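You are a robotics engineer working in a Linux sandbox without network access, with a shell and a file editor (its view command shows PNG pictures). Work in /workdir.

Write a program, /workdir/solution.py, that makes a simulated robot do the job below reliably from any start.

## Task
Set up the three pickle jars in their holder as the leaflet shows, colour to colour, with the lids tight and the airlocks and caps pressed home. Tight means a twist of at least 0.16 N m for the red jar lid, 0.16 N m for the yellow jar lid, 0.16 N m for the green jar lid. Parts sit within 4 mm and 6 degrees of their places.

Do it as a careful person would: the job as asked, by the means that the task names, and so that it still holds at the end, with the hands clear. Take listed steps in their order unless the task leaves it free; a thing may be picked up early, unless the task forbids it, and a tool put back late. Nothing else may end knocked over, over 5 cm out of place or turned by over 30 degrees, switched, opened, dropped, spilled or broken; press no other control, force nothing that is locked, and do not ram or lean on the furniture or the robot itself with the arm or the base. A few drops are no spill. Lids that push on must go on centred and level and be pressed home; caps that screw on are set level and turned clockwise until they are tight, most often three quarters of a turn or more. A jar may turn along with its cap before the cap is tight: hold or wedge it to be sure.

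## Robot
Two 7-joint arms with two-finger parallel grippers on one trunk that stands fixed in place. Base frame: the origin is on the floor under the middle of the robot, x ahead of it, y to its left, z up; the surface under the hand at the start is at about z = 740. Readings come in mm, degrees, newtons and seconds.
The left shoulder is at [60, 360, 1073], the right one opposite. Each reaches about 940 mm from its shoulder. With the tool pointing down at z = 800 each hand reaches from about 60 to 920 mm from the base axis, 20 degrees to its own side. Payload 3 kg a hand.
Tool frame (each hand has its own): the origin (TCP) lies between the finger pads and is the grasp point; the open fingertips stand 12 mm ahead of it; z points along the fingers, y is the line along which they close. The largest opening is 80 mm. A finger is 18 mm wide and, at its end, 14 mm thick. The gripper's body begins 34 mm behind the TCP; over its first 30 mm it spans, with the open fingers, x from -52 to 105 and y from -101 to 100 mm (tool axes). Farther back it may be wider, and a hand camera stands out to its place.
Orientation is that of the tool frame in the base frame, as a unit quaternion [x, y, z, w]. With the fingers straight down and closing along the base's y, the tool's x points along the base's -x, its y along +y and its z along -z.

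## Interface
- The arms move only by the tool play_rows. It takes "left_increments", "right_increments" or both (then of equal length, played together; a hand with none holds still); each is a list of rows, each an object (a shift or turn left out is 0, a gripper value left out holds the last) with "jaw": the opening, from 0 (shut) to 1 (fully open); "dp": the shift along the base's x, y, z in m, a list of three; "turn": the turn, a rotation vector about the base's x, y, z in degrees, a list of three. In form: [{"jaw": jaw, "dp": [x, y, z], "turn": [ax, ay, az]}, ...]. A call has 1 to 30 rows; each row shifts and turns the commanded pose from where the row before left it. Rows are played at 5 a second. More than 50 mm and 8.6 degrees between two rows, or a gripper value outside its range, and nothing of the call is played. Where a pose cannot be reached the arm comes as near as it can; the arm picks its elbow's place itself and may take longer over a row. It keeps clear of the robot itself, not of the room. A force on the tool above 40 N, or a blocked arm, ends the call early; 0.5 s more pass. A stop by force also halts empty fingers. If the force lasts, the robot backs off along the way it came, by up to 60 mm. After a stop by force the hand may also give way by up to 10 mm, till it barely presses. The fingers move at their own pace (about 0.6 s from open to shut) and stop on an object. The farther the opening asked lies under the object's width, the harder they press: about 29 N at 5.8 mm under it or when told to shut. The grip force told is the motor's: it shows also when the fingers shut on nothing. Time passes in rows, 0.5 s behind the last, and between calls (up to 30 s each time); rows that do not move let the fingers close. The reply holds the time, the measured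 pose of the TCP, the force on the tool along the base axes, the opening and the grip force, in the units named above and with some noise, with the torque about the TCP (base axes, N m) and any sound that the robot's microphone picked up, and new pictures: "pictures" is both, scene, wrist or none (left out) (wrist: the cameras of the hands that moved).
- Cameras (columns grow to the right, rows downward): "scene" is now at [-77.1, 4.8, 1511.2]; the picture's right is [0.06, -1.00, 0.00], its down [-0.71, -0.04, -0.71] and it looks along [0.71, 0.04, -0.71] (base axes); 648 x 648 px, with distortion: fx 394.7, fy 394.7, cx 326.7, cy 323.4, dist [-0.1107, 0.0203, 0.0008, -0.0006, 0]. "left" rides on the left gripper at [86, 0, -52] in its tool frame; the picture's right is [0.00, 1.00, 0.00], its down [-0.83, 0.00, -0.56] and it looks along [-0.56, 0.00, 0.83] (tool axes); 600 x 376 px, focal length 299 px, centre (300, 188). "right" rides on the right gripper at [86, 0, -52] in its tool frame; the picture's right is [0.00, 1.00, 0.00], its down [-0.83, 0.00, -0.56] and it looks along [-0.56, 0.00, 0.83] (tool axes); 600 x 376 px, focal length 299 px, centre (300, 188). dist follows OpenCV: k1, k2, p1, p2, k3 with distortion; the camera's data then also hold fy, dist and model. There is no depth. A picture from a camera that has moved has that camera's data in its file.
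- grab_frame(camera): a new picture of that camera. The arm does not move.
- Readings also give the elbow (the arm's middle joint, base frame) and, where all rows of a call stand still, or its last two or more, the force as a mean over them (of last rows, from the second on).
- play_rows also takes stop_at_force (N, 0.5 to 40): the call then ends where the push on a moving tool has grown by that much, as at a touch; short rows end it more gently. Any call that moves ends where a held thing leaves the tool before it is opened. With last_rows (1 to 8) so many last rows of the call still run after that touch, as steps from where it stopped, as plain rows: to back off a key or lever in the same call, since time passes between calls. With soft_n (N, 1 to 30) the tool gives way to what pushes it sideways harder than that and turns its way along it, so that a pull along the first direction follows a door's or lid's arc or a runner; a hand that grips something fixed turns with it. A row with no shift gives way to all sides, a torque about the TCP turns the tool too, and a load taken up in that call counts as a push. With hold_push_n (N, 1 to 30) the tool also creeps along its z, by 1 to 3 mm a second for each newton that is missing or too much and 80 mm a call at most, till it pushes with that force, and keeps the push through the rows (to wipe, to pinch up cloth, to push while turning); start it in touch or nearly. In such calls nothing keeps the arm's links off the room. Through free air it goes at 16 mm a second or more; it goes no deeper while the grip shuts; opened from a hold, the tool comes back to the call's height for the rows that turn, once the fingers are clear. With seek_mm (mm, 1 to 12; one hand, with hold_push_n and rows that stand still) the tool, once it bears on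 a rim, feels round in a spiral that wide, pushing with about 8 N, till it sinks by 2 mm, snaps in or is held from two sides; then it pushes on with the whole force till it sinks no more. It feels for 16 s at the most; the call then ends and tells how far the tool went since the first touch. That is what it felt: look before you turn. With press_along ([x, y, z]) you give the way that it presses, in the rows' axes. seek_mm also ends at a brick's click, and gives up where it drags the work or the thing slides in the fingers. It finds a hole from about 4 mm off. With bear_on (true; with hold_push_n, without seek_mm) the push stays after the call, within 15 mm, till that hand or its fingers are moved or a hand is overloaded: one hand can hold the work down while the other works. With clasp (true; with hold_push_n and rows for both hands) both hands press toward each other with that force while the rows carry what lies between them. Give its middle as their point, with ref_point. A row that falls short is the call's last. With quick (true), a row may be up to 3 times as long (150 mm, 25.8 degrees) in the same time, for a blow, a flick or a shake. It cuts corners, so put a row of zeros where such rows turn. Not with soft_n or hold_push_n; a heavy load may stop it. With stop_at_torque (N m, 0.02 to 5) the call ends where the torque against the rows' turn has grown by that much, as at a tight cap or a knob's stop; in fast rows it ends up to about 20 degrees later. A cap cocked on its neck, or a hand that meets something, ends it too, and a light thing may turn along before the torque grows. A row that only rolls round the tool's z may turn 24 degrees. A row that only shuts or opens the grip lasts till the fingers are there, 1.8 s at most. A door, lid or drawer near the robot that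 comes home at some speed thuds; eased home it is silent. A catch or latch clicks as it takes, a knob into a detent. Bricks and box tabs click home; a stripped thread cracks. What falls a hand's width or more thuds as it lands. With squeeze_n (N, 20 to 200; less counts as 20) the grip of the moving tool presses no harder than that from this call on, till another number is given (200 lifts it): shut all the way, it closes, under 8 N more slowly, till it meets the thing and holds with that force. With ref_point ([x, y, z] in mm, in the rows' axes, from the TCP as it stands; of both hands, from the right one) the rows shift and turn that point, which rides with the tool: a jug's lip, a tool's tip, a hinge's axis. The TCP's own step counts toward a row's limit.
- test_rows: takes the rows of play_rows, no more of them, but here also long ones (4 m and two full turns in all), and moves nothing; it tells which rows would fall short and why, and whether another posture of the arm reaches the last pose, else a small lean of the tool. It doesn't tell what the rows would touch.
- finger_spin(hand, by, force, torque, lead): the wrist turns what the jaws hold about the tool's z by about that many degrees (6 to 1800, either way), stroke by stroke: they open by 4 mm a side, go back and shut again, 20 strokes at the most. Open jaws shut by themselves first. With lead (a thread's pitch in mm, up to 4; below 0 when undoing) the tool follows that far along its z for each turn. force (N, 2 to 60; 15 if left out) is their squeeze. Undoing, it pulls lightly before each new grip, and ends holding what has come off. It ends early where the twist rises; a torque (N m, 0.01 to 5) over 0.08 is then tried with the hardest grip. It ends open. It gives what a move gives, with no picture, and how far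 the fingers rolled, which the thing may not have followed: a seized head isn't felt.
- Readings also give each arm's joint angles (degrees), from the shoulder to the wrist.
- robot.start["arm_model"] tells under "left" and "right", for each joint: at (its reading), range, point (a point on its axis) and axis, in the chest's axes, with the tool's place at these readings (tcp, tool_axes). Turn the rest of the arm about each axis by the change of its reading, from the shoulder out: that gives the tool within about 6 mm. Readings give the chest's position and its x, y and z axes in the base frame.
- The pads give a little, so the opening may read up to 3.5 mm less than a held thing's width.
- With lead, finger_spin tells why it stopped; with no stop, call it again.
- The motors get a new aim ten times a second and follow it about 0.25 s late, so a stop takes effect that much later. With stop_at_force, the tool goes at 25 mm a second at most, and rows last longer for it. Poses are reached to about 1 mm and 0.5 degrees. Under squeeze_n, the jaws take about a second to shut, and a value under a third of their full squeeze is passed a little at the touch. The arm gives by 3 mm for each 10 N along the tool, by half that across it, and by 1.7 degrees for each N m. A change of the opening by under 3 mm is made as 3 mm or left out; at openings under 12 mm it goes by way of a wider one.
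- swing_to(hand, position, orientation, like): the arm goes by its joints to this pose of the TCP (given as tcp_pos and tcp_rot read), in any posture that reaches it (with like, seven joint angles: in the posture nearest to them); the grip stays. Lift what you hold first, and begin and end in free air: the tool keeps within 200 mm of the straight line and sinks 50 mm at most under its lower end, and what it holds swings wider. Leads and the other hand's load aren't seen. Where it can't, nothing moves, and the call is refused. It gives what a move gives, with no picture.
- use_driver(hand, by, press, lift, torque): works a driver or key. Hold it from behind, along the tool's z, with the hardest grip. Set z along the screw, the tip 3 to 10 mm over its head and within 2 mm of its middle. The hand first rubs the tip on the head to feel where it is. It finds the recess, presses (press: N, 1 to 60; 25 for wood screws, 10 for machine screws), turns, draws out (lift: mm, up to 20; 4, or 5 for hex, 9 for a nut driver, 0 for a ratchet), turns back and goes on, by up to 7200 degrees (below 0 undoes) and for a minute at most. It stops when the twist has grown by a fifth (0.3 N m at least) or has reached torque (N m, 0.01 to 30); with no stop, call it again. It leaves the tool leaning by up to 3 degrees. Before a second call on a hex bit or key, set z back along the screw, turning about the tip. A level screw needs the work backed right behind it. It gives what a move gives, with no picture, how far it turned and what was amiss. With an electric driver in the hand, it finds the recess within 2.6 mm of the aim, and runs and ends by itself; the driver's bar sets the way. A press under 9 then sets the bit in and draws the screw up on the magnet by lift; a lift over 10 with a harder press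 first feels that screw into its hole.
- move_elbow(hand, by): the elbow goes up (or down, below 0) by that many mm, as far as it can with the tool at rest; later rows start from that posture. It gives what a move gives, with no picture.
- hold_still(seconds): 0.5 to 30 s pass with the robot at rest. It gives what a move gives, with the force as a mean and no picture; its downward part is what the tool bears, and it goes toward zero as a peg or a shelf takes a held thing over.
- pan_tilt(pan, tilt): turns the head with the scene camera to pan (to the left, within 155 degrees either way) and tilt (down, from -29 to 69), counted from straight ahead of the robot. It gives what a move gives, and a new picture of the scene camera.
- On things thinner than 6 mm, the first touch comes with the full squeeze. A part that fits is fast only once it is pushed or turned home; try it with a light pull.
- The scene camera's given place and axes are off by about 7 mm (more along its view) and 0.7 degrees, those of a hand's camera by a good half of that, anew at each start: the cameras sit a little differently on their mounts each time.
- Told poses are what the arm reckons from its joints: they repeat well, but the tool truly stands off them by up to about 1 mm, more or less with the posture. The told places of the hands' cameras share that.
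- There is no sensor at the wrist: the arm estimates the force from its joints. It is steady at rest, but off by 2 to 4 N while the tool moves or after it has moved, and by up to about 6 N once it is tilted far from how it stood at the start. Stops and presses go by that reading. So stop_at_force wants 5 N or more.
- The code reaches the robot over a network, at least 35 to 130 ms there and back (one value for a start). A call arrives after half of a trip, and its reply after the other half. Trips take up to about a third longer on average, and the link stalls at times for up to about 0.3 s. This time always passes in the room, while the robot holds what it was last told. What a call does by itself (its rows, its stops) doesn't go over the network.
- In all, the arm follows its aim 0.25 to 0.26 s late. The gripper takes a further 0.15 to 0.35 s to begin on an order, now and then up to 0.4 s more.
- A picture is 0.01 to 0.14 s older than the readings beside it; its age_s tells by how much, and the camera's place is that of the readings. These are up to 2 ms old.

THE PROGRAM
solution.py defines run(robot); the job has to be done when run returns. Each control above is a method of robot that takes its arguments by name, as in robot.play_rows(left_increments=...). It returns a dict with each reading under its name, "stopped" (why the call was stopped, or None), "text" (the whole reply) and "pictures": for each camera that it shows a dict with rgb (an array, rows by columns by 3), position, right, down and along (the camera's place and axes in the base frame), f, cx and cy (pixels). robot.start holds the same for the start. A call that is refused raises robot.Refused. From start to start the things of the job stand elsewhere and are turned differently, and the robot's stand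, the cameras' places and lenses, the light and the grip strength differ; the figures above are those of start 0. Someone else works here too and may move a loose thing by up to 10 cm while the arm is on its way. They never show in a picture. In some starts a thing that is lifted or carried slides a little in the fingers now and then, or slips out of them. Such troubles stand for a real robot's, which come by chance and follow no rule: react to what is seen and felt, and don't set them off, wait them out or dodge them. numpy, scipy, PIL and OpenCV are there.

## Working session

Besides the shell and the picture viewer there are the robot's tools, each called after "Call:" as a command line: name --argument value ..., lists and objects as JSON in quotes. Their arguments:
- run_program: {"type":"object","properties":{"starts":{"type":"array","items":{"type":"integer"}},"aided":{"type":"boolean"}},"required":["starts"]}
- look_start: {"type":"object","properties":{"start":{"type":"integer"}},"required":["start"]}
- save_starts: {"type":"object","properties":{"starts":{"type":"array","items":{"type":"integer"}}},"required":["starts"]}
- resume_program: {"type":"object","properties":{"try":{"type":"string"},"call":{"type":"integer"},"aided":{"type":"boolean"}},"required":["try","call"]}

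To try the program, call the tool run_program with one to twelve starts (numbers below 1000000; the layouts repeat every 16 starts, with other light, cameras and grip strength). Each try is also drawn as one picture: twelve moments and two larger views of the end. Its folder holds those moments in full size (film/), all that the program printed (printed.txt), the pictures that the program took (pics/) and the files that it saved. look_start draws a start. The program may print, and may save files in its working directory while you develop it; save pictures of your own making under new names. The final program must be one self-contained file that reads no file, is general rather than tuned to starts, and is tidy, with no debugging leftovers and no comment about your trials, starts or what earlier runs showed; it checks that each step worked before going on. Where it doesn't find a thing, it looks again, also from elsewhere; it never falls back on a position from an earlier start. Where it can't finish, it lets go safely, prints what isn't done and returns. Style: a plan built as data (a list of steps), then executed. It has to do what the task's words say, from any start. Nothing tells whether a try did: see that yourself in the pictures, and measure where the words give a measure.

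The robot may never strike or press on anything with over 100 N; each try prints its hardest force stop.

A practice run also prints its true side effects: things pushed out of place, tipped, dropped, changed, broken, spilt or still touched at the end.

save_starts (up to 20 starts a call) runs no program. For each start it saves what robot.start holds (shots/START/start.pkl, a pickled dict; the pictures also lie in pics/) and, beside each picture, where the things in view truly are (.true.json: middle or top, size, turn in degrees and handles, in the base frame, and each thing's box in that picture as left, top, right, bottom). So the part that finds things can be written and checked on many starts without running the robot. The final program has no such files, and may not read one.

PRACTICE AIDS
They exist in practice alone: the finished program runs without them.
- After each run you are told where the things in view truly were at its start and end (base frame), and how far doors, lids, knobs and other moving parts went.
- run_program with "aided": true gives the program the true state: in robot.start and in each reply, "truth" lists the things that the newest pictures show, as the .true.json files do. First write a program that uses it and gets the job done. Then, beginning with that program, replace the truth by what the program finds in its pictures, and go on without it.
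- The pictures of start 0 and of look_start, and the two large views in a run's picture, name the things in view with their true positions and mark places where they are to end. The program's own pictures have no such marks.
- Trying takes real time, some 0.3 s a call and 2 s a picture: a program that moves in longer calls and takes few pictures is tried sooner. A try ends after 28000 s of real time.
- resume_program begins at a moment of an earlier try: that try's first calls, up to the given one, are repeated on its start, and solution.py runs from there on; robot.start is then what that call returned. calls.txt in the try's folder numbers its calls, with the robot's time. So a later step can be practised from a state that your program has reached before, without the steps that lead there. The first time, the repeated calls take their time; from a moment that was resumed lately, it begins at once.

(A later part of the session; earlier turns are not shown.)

```bash
cd /workdir; cat dev/src/50_planner.py dev/src/60_scene.py
```

```text
# ---------------------------------------------------------------- choosing grips and ways

AZIMUTHS = np.arange(0, 360, 15)
AROUND = np.array([pose_of(rotation=turned(a)) for a in AZIMUTHS])
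HOVER = 60.0                       # how high over a grip the hand stops to look
PLAY = 18.0                        # how much wider than a thing the fingers open for it
EASY = 3.0                         # the cost up to which a pose of the tool counts as easy
DETOUR = 3.0                       # the cost of putting a thing down on its way


@dataclass
class Hold:
    """A way to hold a thing, which can be turned about the thing's axis."""
    grip: Grip
    tool: np.ndarray               # the tool's pose in the thing's frame
    opening: float
    cost: float
    skew: float = 0.0              # how far the fingers stand from square to the thing

    @property
    def slant(self):
        return 180 - lean(self.tool)

    def suits(self, pose):
        return self.grip.leans[0] <= lean(pose) <= self.grip.leans[1]


@dataclass
class Move:
    """Taking a thing with a hand and putting it into its seat (spot None) or down at a spot."""
    cost: float
    hand: Hand = None
    hold: Hold = None
    spot: np.ndarray = None


def cheapest(moves):
    return min(moves, key=lambda move: move.cost, default=Move(np.inf))


def square_holds(shape, sides=(0,), plays=(PLAY,)):
    """Holds straight across a thing; the fingertips stop short of the far end of each grip."""
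    holds = []
    for grip, slant, side, play in product(shape.grips, range(-175, 181, 5), sides, plays):
        for back in grip.backs if abs(slant) <= grip.slant else ():
            rotation = pointing(side, slant)
            overhang = 1.5 + abs(rotation[2]) @ [9, 0, 12]
            height = grip.low + overhang if abs(slant) <= 90 else grip.high - overhang
            holds.append(Hold(grip, pose_of(UP * height - back * rotation[:, 2], rotation),
                              grip.width + play, grip.cost + 0.4 * (back - grip.backs[0]) + 0.12 * (PLAY - play)
                              + 0.045 * max(slant, 0) * (slant < 70)))
    return holds


def skewed_holds(shape):
    """Holds aslant over a lying airlock, for where there is no room for the hand across it."""
    heights = np.linspace(0, shape.height, 91)
    radii = np.interp(heights, *np.transpose(AIRLOCK_PROFILE)[::-1])
    outline = np.concatenate([np.c_[0 * radii, share * radii, heights] for share in np.linspace(-1, 1, 17)])
    holds = []
    for middle, way, skew, side in product((49, 57, 65, 73), (-90, 90), range(-70, 71, 5), (0, 5, 10)):
        along, across = ((outline - UP * middle) @ (pointing(0, way) @ turned(skew))[:, :2]).T
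        for tilt, back in product(range(-40, 41, 10), (0, 3, 6)):
            cosine, sine = np.cos(np.radians(tilt)), abs(np.sin(np.radians(tilt)))
            between_pads = across[abs(along) < 9 / cosine + 2]
            span, offset = np.ptp(between_pads), (between_pads.min() + between_pads.max()) / 2
            if skew and span < 75 and abs(offset) < 12 and back + 9 * sine < 9 * cosine:
                rotation = pointing(side, way) @ turned(skew, tilt)
                holds.append(Hold(shape.grips[0], pose_of(UP * middle + rotation @ (0, offset, -back), rotation),
                                  min(5 * np.ceil(span / 5) + 10, 80),
                                  0.5 + 0.035 * abs(skew) + 0.3 * back + 0.05 * abs(middle - 61), skew))
    return holds


@cache
def holds_of(kind, thorough=False):
    shape = SHAPES[kind]
    if not thorough:
        return square_holds(shape)
    return square_holds(shape, (0, 5, 10), (PLAY, 10)) + (skewed_holds(shape) if kind == "airlock" else [])


class Planner:
    """Weighs the ways to move one thing among the others."""

    def __init__(self, hands, things, thing, hosts, home):
        self.hands, self.thing, self.holder, self.home = hands, thing, hosts[0], home
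        self.others = [other for other in things if other.key != thing.key]
        self.around = Room([other for other in self.others if other.key not in {host.key for host in hosts[1:]}
                            or not other.placed])

    def costs(self, hand, tools, openings, room, lift):
        """How awkward each pose of the tool is (infinite: impossible), and the joint angles for it."""
        arm = hand.arm
        tilt = np.degrees(np.arccos(np.clip(-tools[:, 2, 2], -1, 1)))
        stretch = np.maximum(arm.stretch(tools), arm.stretch(shifted(tools, UP * lift)))
        tips = tools[:, 2, 3] - 9 * abs(tools[:, 2, 0]) - (openings / 2 + 14) * abs(tools[:, 2, 1]) + 12 * tools[:, 2, 2]
        costs = (tilt / 40) ** 2 + 3 * ramp(stretch, 690, 718) ** 2
        costs[(tilt > 67) | (stretch > 718) | (tips < TABLE + 1)] = np.inf
        for opening in np.unique(openings):
            some = np.flatnonzero(np.isfinite(costs) & (openings == opening))
            costs[some] += self.around.tightness(apply(tools[some], finger_points(opening)))
        some = np.flatnonzero(np.isfinite(costs))
        for part in np.array_split(some, len(some) // 400 + 1):
            costs[part] += room.tightness(apply(tools[part], BODY_POINTS))
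        some = np.flatnonzero(np.isfinite(costs))
        angles = np.zeros((len(tools), 7))
        if len(some):
            angles[some], missed = arm.solve(tools[some])
            leeway = arm.leeway(angles[some])
            costs[some] += np.where((missed > 1.5) | (leeway < 5), np.inf, 3 * ramp(-leeway, -20, -5))
            costs[some] += room.tightness(arm.limbs(angles[some]), LIMB_RADIUS)
        return costs, angles

    def table(self, hand, holds, pose, lift=HOVER, blind=6.0):
        """The cost and the joint angles of each hold, from each side, with the thing at a pose.

        A jar is told by its labels, so a hold from which the camera sees none costs extra.
        """
        tools = (pose @ AROUND @ np.array([hold.tool for hold in holds])[:, None]).reshape(-1, 4, 4)
        openings = np.repeat([hold.opening for hold in holds], len(AROUND))
        costs, angles = self.costs(hand, tools, openings, Room(self.others + [self.thing.at(pose)]), lift)
        if self.thing.kind == "jar":
            sight = apply(inverse(pose), apply(shifted(tools, UP * lift), CAMERA[None])[:, 0]) - 58 * UP
            costs += blind * ramp((29 - abs(sight[:, :2]).max(1)) / np.linalg.norm(sight, axis=1), -0.34, -0.22)
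        return costs.reshape(len(holds), -1), angles.reshape(len(holds), -1, 7)

    def seating(self, hand, holds):
        """The same for the thing in its seat, where the camera should face the holder's marks."""
        costs, angles = self.table(hand, holds, self.home, self.thing.shape.seat.depth + 25, blind=40.0)
        cameras = (self.home @ AROUND @ np.array([hold.tool for hold in holds])[:, None])[..., :3, 0]
        along, across = np.moveaxis(cameras @ self.holder.pose[:3, :2], -1, 0)
        return costs + 0.8 * abs(along) + 0.2 * (1 + across), angles

    def pairing(self, hand, holds, take, put, spot=None):
        """The best hold and sides for a take and a put, both given as tables."""
        (take_costs, take_angles), (put_costs, put_angles) = take, put
        totals = (take_costs[:, :, None] + put_costs[:, None] + np.array([hold.cost for hold in holds])[:, None, None]
                  + 0.25 * abs(take_angles[:, :, None, 6] - put_angles[:, None, :, 6])
                  + 0.1 * abs(take_angles[:, :, None, 6] - hand.angles[6]))
        if not self.thing.shape.round and spot is None:
            totals[:, (AZIMUTHS[:, None] - AZIMUTHS) % 90 > 0] = np.inf
        best, taken, put = np.unravel_index(np.argmin(totals), totals.shape)
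        return Move(totals.min(), hand, replace(holds[best], tool=AROUND[taken] @ holds[best].tool),
                    None if spot is None else spot @ AROUND[put] @ AROUND[taken].T)

    @cached_property
    def seatings(self):
        """For each hand: the holds with which it can seat the thing, and their table."""
        holds = [hold for hold in holds_of(self.thing.kind)
                 if hold.grip.final and hold.slant < self.thing.shape.seat.slant + 1]
        return self.usable(holds, lambda hand: self.seating(hand, holds), len(holds))

    @cached_property
    def takes(self):
        """For each hand: the best holds with which it can take the thing, and their table."""
        for thorough in (False, True):
            holds = [hold for hold in holds_of(self.thing.kind, thorough) if hold.suits(self.thing.pose)]
            takes = self.usable(holds, lambda hand: self.table(hand, holds, self.thing.pose), 150)
            if self.least(takes) < EASY:
                break
        return takes

    def usable(self, holds, table, most):
        usable = []
        for hand in self.hands:
            costs, angles = table(hand)
            totals = costs.min(1) + [hold.cost for hold in holds]
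            best = np.argsort(totals)[:min(most, np.isfinite(totals).sum())]
            if len(best):
                usable.append((hand, [holds[k] for k in best], (costs[best], angles[best])))
        return usable

    @staticmethod
    def least(takes):
        return min((costs[0].min() + holds[0].cost for _, holds, (costs, _) in takes), default=np.inf)

    @property
    def difficulty(self):
        """The cost of taking the thing at all."""
        return self.least(self.takes)

    def straight(self, start):
        """The best move from a pose straight into the seat."""
        return cheapest(self.pairing(hand, holds, self.table(hand, holds, start), put)
                        for hand, holds, put in self.seatings if holds[0].suits(start))

    def relay(self, spot):
        """The best move from where the thing lies to a pose on the table."""
        return cheapest(self.pairing(hand, holds, take, self.table(hand, holds, spot), spot)
                        for hand, holds, take in self.takes)

    def spots(self):
        """Free places on the table in easy reach, those on the thing's way first."""
        grid = corners(range(380, 720, 20), range(-460, 461, 20), (TABLE + 1,))
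        crowding = Room(self.others).tightness(grid[:, None], 30 + 0.7 * self.thing.shape.radius)
        way = sum(np.linalg.norm(grid[:, :2] - end[:2], axis=1) for end in (self.thing.middle, self.home[:3, 3]))
        costs = crowding + way / 150 + np.linalg.norm(grid[:, :2] - (480, 0), axis=1) / 200
        costs += 4 * ramp(-np.linalg.norm(self.holder.points[:, None, :2] - grid[:, :2], axis=2).min(0), -130, -60)
        chosen = []
        for k in np.argsort(costs)[:np.isfinite(costs).sum()]:
            if all(np.linalg.norm(grid[k, :2] - other) > 90 for other in chosen):
                chosen.append(grid[k, :2])
        return chosen[:10]

    def detour(self, later=None):
        """The best move to a spot from where the thing can be seated, as things will stand later."""
        shape, best = self.thing.shape, Move(np.inf)
        if not self.takes:
            return best
        rest = shape.rests[0]
        for xy in self.spots():
            for yaw in range(0, 360, 45) if rest else (heading(self.holder.pose[:3, 0]),):
                spot = shape.resting(xy, turned(yaw, rest))
                onward = (later or self).straight(spot).cost + DETOUR
                if onward + self.difficulty < best.cost:
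                    move = self.relay(spot)
                    best = cheapest([best, replace(move, cost=move.cost + onward)])
            if best.cost < self.difficulty + DETOUR + 6:
                break
        return best

    def overturn(self):
        """The best move that stands an overturned thing on its edge, halfway to upright."""
        for xy in self.spots():
            move = cheapest(self.relay(self.thing.shape.resting(xy, turned(yaw, 90))) for yaw in range(0, 360, 45))
            if np.isfinite(move.cost):
                return move
        return Move(np.inf)

    def choose(self):
        """The best next move on the thing's way to its seat."""
        best = self.straight(self.thing.pose)
        if best.cost > 7:
            best = cheapest([best, self.detour()])
        return self.overturn() if np.isinf(best.cost) and lean(self.thing.pose) > 100 else best

    def put_away(self, hand, hold):
        """The best move that puts the thing down as it is held."""
        moves = []
        for (later, rest), xy in product(enumerate(self.thing.shape.rests), self.spots()[:4]):
            for yaw in range(0, 360, 45) if rest % 180 else (0,):
                spot = self.thing.shape.resting(xy, turned(yaw, rest))
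                costs = self.table(hand, [hold], spot)[0][0]
                moves.append(Move(costs.min() + DETOUR * later, hand, hold, spot @ AROUND[np.argmin(costs)]))
        return cheapest(moves)

    def side(self, hand, hold):
        """The best way for a hand to come to the seat with a hold; the spot is the turn in the seat."""
        costs, angles = self.seating(hand, [hold])
        costs = costs[0] + 0.25 * abs(angles[0, :, 6] - hand.angles[6]) + 0.5 * hand.parked
        if not self.thing.shape.round:
            costs[AZIMUTHS % 90 > 0] = np.inf
        return Move(costs.min(), hand, hold, AROUND[np.argmin(costs)])


# ---------------------------------------------------------------- keeping track of the things

KINDS = ("jar", "weight", "lid", "airlock", "cap")
ORDER = tuple(product(KINDS, ("yellow", "red", "green")))              # the middle jar first
OVERVIEW = ((340, 420), (610, 420), (610, 140), (340, 140))            # x, and y to the hand's side
CALIBRATION = ((0, -15, 330), (-90, 0, 330), (180, 0, 330), (180, 25, 260), (90, 0, 330), (0, 0, 290))
FROM_AFAR = ((0, -15, 340), (180, 15, 340))
FROM_NEAR = ((0, -10, 170), (180, 15, 170), (90, 0, 170))
AT_A_SEAT = ((0, 5, 150), (0, -25, 190), (50, -25, 190))
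INSPECTION = ((0, -20, 260), (50, -20, 260), (-50, -20, 260))
SUPPORTS = (TABLE, TABLE + 18, TABLE + 34)                             # the table, the rack, the holder


class Scene:
    """Where the things are, and the looking that finds it out."""

    def __init__(self, robot):
        self.hands = [Hand(robot, name) for name in HANDS]
        self.holder, self.rack, self.leaflet = Thing("holder"), Thing("rack"), Thing("leaflet")
        self.parts = {key: Thing(*key) for key in ORDER}
        self.things = [self.holder, self.rack, self.leaflet, *self.parts.values()]

    def room(self):
        return Room([thing for thing in self.things if all(thing is not hand.held for hand in self.hands)])

    def hosts(self, part):
        """What a part comes to sit on, from the holder up."""
        kind = part.shape.seat.host
        if kind == "holder":
            return [self.holder]
        host = self.parts[kind, part.colour]
        return self.hosts(host) + [host]

    def home(self, part):
        """A part's pose when it is seated."""
        host = self.hosts(part)[-1]
        if host is self.holder:
            return host.pose @ pose_of((POCKET[part.colour], 0, part.shape.seat.height))
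        return (host.pose if host.placed else self.home(host)) @ pose_of(UP * part.shape.seat.height)

    def planner(self, part, without=None):
        things = [thing for thing in self.things if thing is not without]
        return Planner(self.hands, things, part, self.hosts(part), self.home(part))

    def planner_in_turn(self, part):
        """A planner for the time when all parts before this one are seated."""
        earlier = ORDER[:ORDER.index(part.key)]
        things = [replace(thing, pose=self.home(thing), placed=True) if thing.key in earlier else thing
                  for thing in self.things]
        return Planner(self.hands, things, part, self.hosts(part), self.home(part))

    def park(self, hand):
        if not hand.parked:
            hand.travel(hand.parking, self.room())

    def use(self, hand):
        """Get the other hand out of this one's way."""
        for other in self.hands:
            if other is not hand:
                self.park(other)

    def watcher(self, point):
        """The hand to look at a point with: the one that holds something, else the nearer one."""
        return min(self.hands, key=lambda hand: (not hand.held, np.linalg.norm(point - hand.arm.shoulder)))

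    def overview(self, hand, yaw=0):
        self.use(hand)
        views = []
        for x, y in OVERVIEW:
            ahead = 150 * (1 - np.cos(np.radians(yaw))) / 2
            pose = hand.arm.drawn_in(pose_of((x + ahead, y * hand.side + 30, HIGH), pointing(yaw)))
            hand.travel(pose, self.room())
            views.append(hand.look(self.things))
        return views

    def viewpoint(self, hand, point, yaw, tilt, distance):
        """A free pose from which the hand's camera looks at a point (None if there is none)."""
        rotation = pointing(heading(point - hand.arm.shoulder) + yaw, tilt)
        pose = pose_of(point - rotation @ (CAMERA + distance * CAMERA_ALONG), rotation)
        poses = np.array([hand.arm.drawn_in(shifted(pose, UP * up)) for up in range(0, 300, 20)])
        angles, missed = hand.arm.solve(poses)
        room = self.room()
        free = (room.clear(apply(poses, hand.bulk), 36) & room.clear(hand.arm.limbs(angles), LIMB_RADIUS + 30)
                & (missed < 1) & (hand.arm.leeway(angles) > 8))
        return poses[np.argmax(free)] if free.any() else None

    def look_round(self, hand, point, stances):
        """Pictures of a point from several sides, each given as (yaw, tilt, distance)."""
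        self.use(hand)
        if not hand.held:
            hand.open(80)
        views = []
        for stance in stances:
            pose = self.viewpoint(hand, point, *stance)
            if pose is not None:
                hand.travel(pose, self.room())
                views.append(hand.look(self.things))
        return views

    def adopt(self, things, views, anyhow=False, least=0.2):
        """Give things the poses that the pictures bear out best; tells whether all got one."""
        found = {}
        for thing in things:
            look = thing.kind if thing.kind == "weight" else thing.key
            if look not in found:
                found[look] = candidates(thing, views, *((thing.shape.rests, SUPPORTS) if anyhow else ()))
        offers = [(weight, thing, guess) for thing in things
                  for weight, guess in found[thing.kind if thing.kind == "weight" else thing.key]]
        for thing in things:
            thing.pose = None
        for weight, thing, guess in sorted(offers, key=lambda offer: -offer[0]):
            if thing.pose is None and weight > least:
                foot = np.r_[guess.middle[:2], guess.points[:, 2].min() + 4]
                if thing is self.holder or self.room().clear(foot[None], 0):
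                    thing.pose = guess.pose
        return all(thing.pose is not None for thing in things)

    def survey(self):
        """Find the things, and learn how the cameras sit."""
        for hand in self.hands:
            hand.open(80)
            hand.glide(at_height(hand.pose, HIGH))
        views = []
        for yaw in (0, 180):
            for hand in self.hands:
                seen = self.overview(hand, yaw)
                hand.eye.table = np.median([np.median(log_colours(view.rgb)[:270], (0, 1)) for view in seen], 0)
                views += seen
            self.leaflet.pose = find_leaflet(views)
            bold = [self.holder] + [part for part in self.parts.values() if part.kind in ("jar", "lid", "cap")]
            self.adopt(bold, views, least=-np.inf)
            if self.holder.pose is not None:
                break
        else:
            raise Trouble("the holder is nowhere to be seen")
        for hand in reversed(self.hands):
            views += self.look_round(hand, self.holder.middle, CALIBRATION)
        calibrate([thing for thing in bold if thing.pose is not None], views)
        self.adopt([self.holder, self.rack, *self.parts.values()], views)
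        self.leaflet.pose = find_leaflet(views)
        self.find_lost()

    def find_lost(self):
        for thing in (self.holder, *self.parts.values()):
            if thing.pose is None:
                self.search(thing)

    def search(self, thing, views=()):
        """Look for a thing that is not where it was: round its last place, then all over the table."""
        thing.lose()
        trace, anyhow, seen = thing.trace, thing is not self.holder, []
        if anyhow and trace is not None and self.found_in_seat(thing):
            return
        looks = [lambda: list(views)]
        looks += [lambda: self.look_round(self.watcher(trace), trace, FROM_AFAR)] * (trace is not None)
        looks += [partial(self.overview, hand, yaw) for yaw in (0, 180, 90) for hand in self.hands]
        for look in looks:
            seen += look()
            if self.adopt([thing], seen, anyhow):
                point = thing.middle
                closer = self.look_round(self.watcher(point), point, FROM_NEAR if anyhow else FROM_AFAR)
                if self.adopt([thing], closer, anyhow):
                    return
                seen += closer
        raise Trouble(f"the {thing.name} is nowhere to be seen")

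    def found_in_seat(self, part):
        """Look whether a part that was lost over its seat has ended up in it."""
        if not all(host.placed for host in self.hosts(part)[1:]):
            return False
        seated = replace(part, pose=self.home(part), placed=True)
        if np.linalg.norm((seated.middle - part.trace)[:2]) > 70:
            return False
        part.pose = seated.pose
        views = self.look_round(self.watcher(seated.middle), seated.middle, AT_A_SEAT)
        part.placed = any(self.shows_seated(part, view) for view in views)
        if not part.placed:
            part.pose = None
        return part.placed

    def shows_seated(self, part, view):
        """Whether a picture shows a part in its seat, be it home or merely set in."""
        home = self.home(part)
        for proud in (0, part.shape.seat.proud / 2):
            found = fitted(replace(part, pose=shifted(home, UP * proud), placed=True), [view], FROM_CLOSE)
            if matches(found, view) and np.linalg.norm((found.pose - home)[:2, 3]) < 4.5:
                return True
        return False

    def recheck(self, part, view):
        """Lay a loose part on its edges in a close picture; tells False if it fails to show there."""
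        found = fitted(part, [view], FROM_CLOSE, WIDE_REACHES)
        if matches(found, view):
            part.pose = at_height(found.pose, part.pose[2, 3])
        return matches(found, view) or not in_sight(part, view)

    def recheck_holder(self, view):
        """The same for the holder; what is seated in it goes along. If it is gone, it is searched for."""
        before, seated = self.holder.pose, [part for part in self.parts.values() if part.placed]
        plain = [thing for thing in (self.holder, *seated) if thing.kind != "weight"]
        move = best_move(plain, [view], IN_STACK, pose_of(self.holder.middle), WIDE_REACHES)
        shares, counts = np.transpose([agreement(thing.at(move @ thing.pose), view) for thing in plain])
        there = shares @ counts > 0.35 * counts.sum()
        try:
            if there:
                self.holder.pose = at_height(move @ before, before[2, 3])
            elif counts.sum() >= 40:
                self.search(self.holder, [view])
        finally:
            if self.holder.pose is None:
                self.holder.pose = before
        for part in seated:
            part.pose = self.holder.pose @ inverse(before) @ part.pose
        return there or counts.sum() < 40
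```

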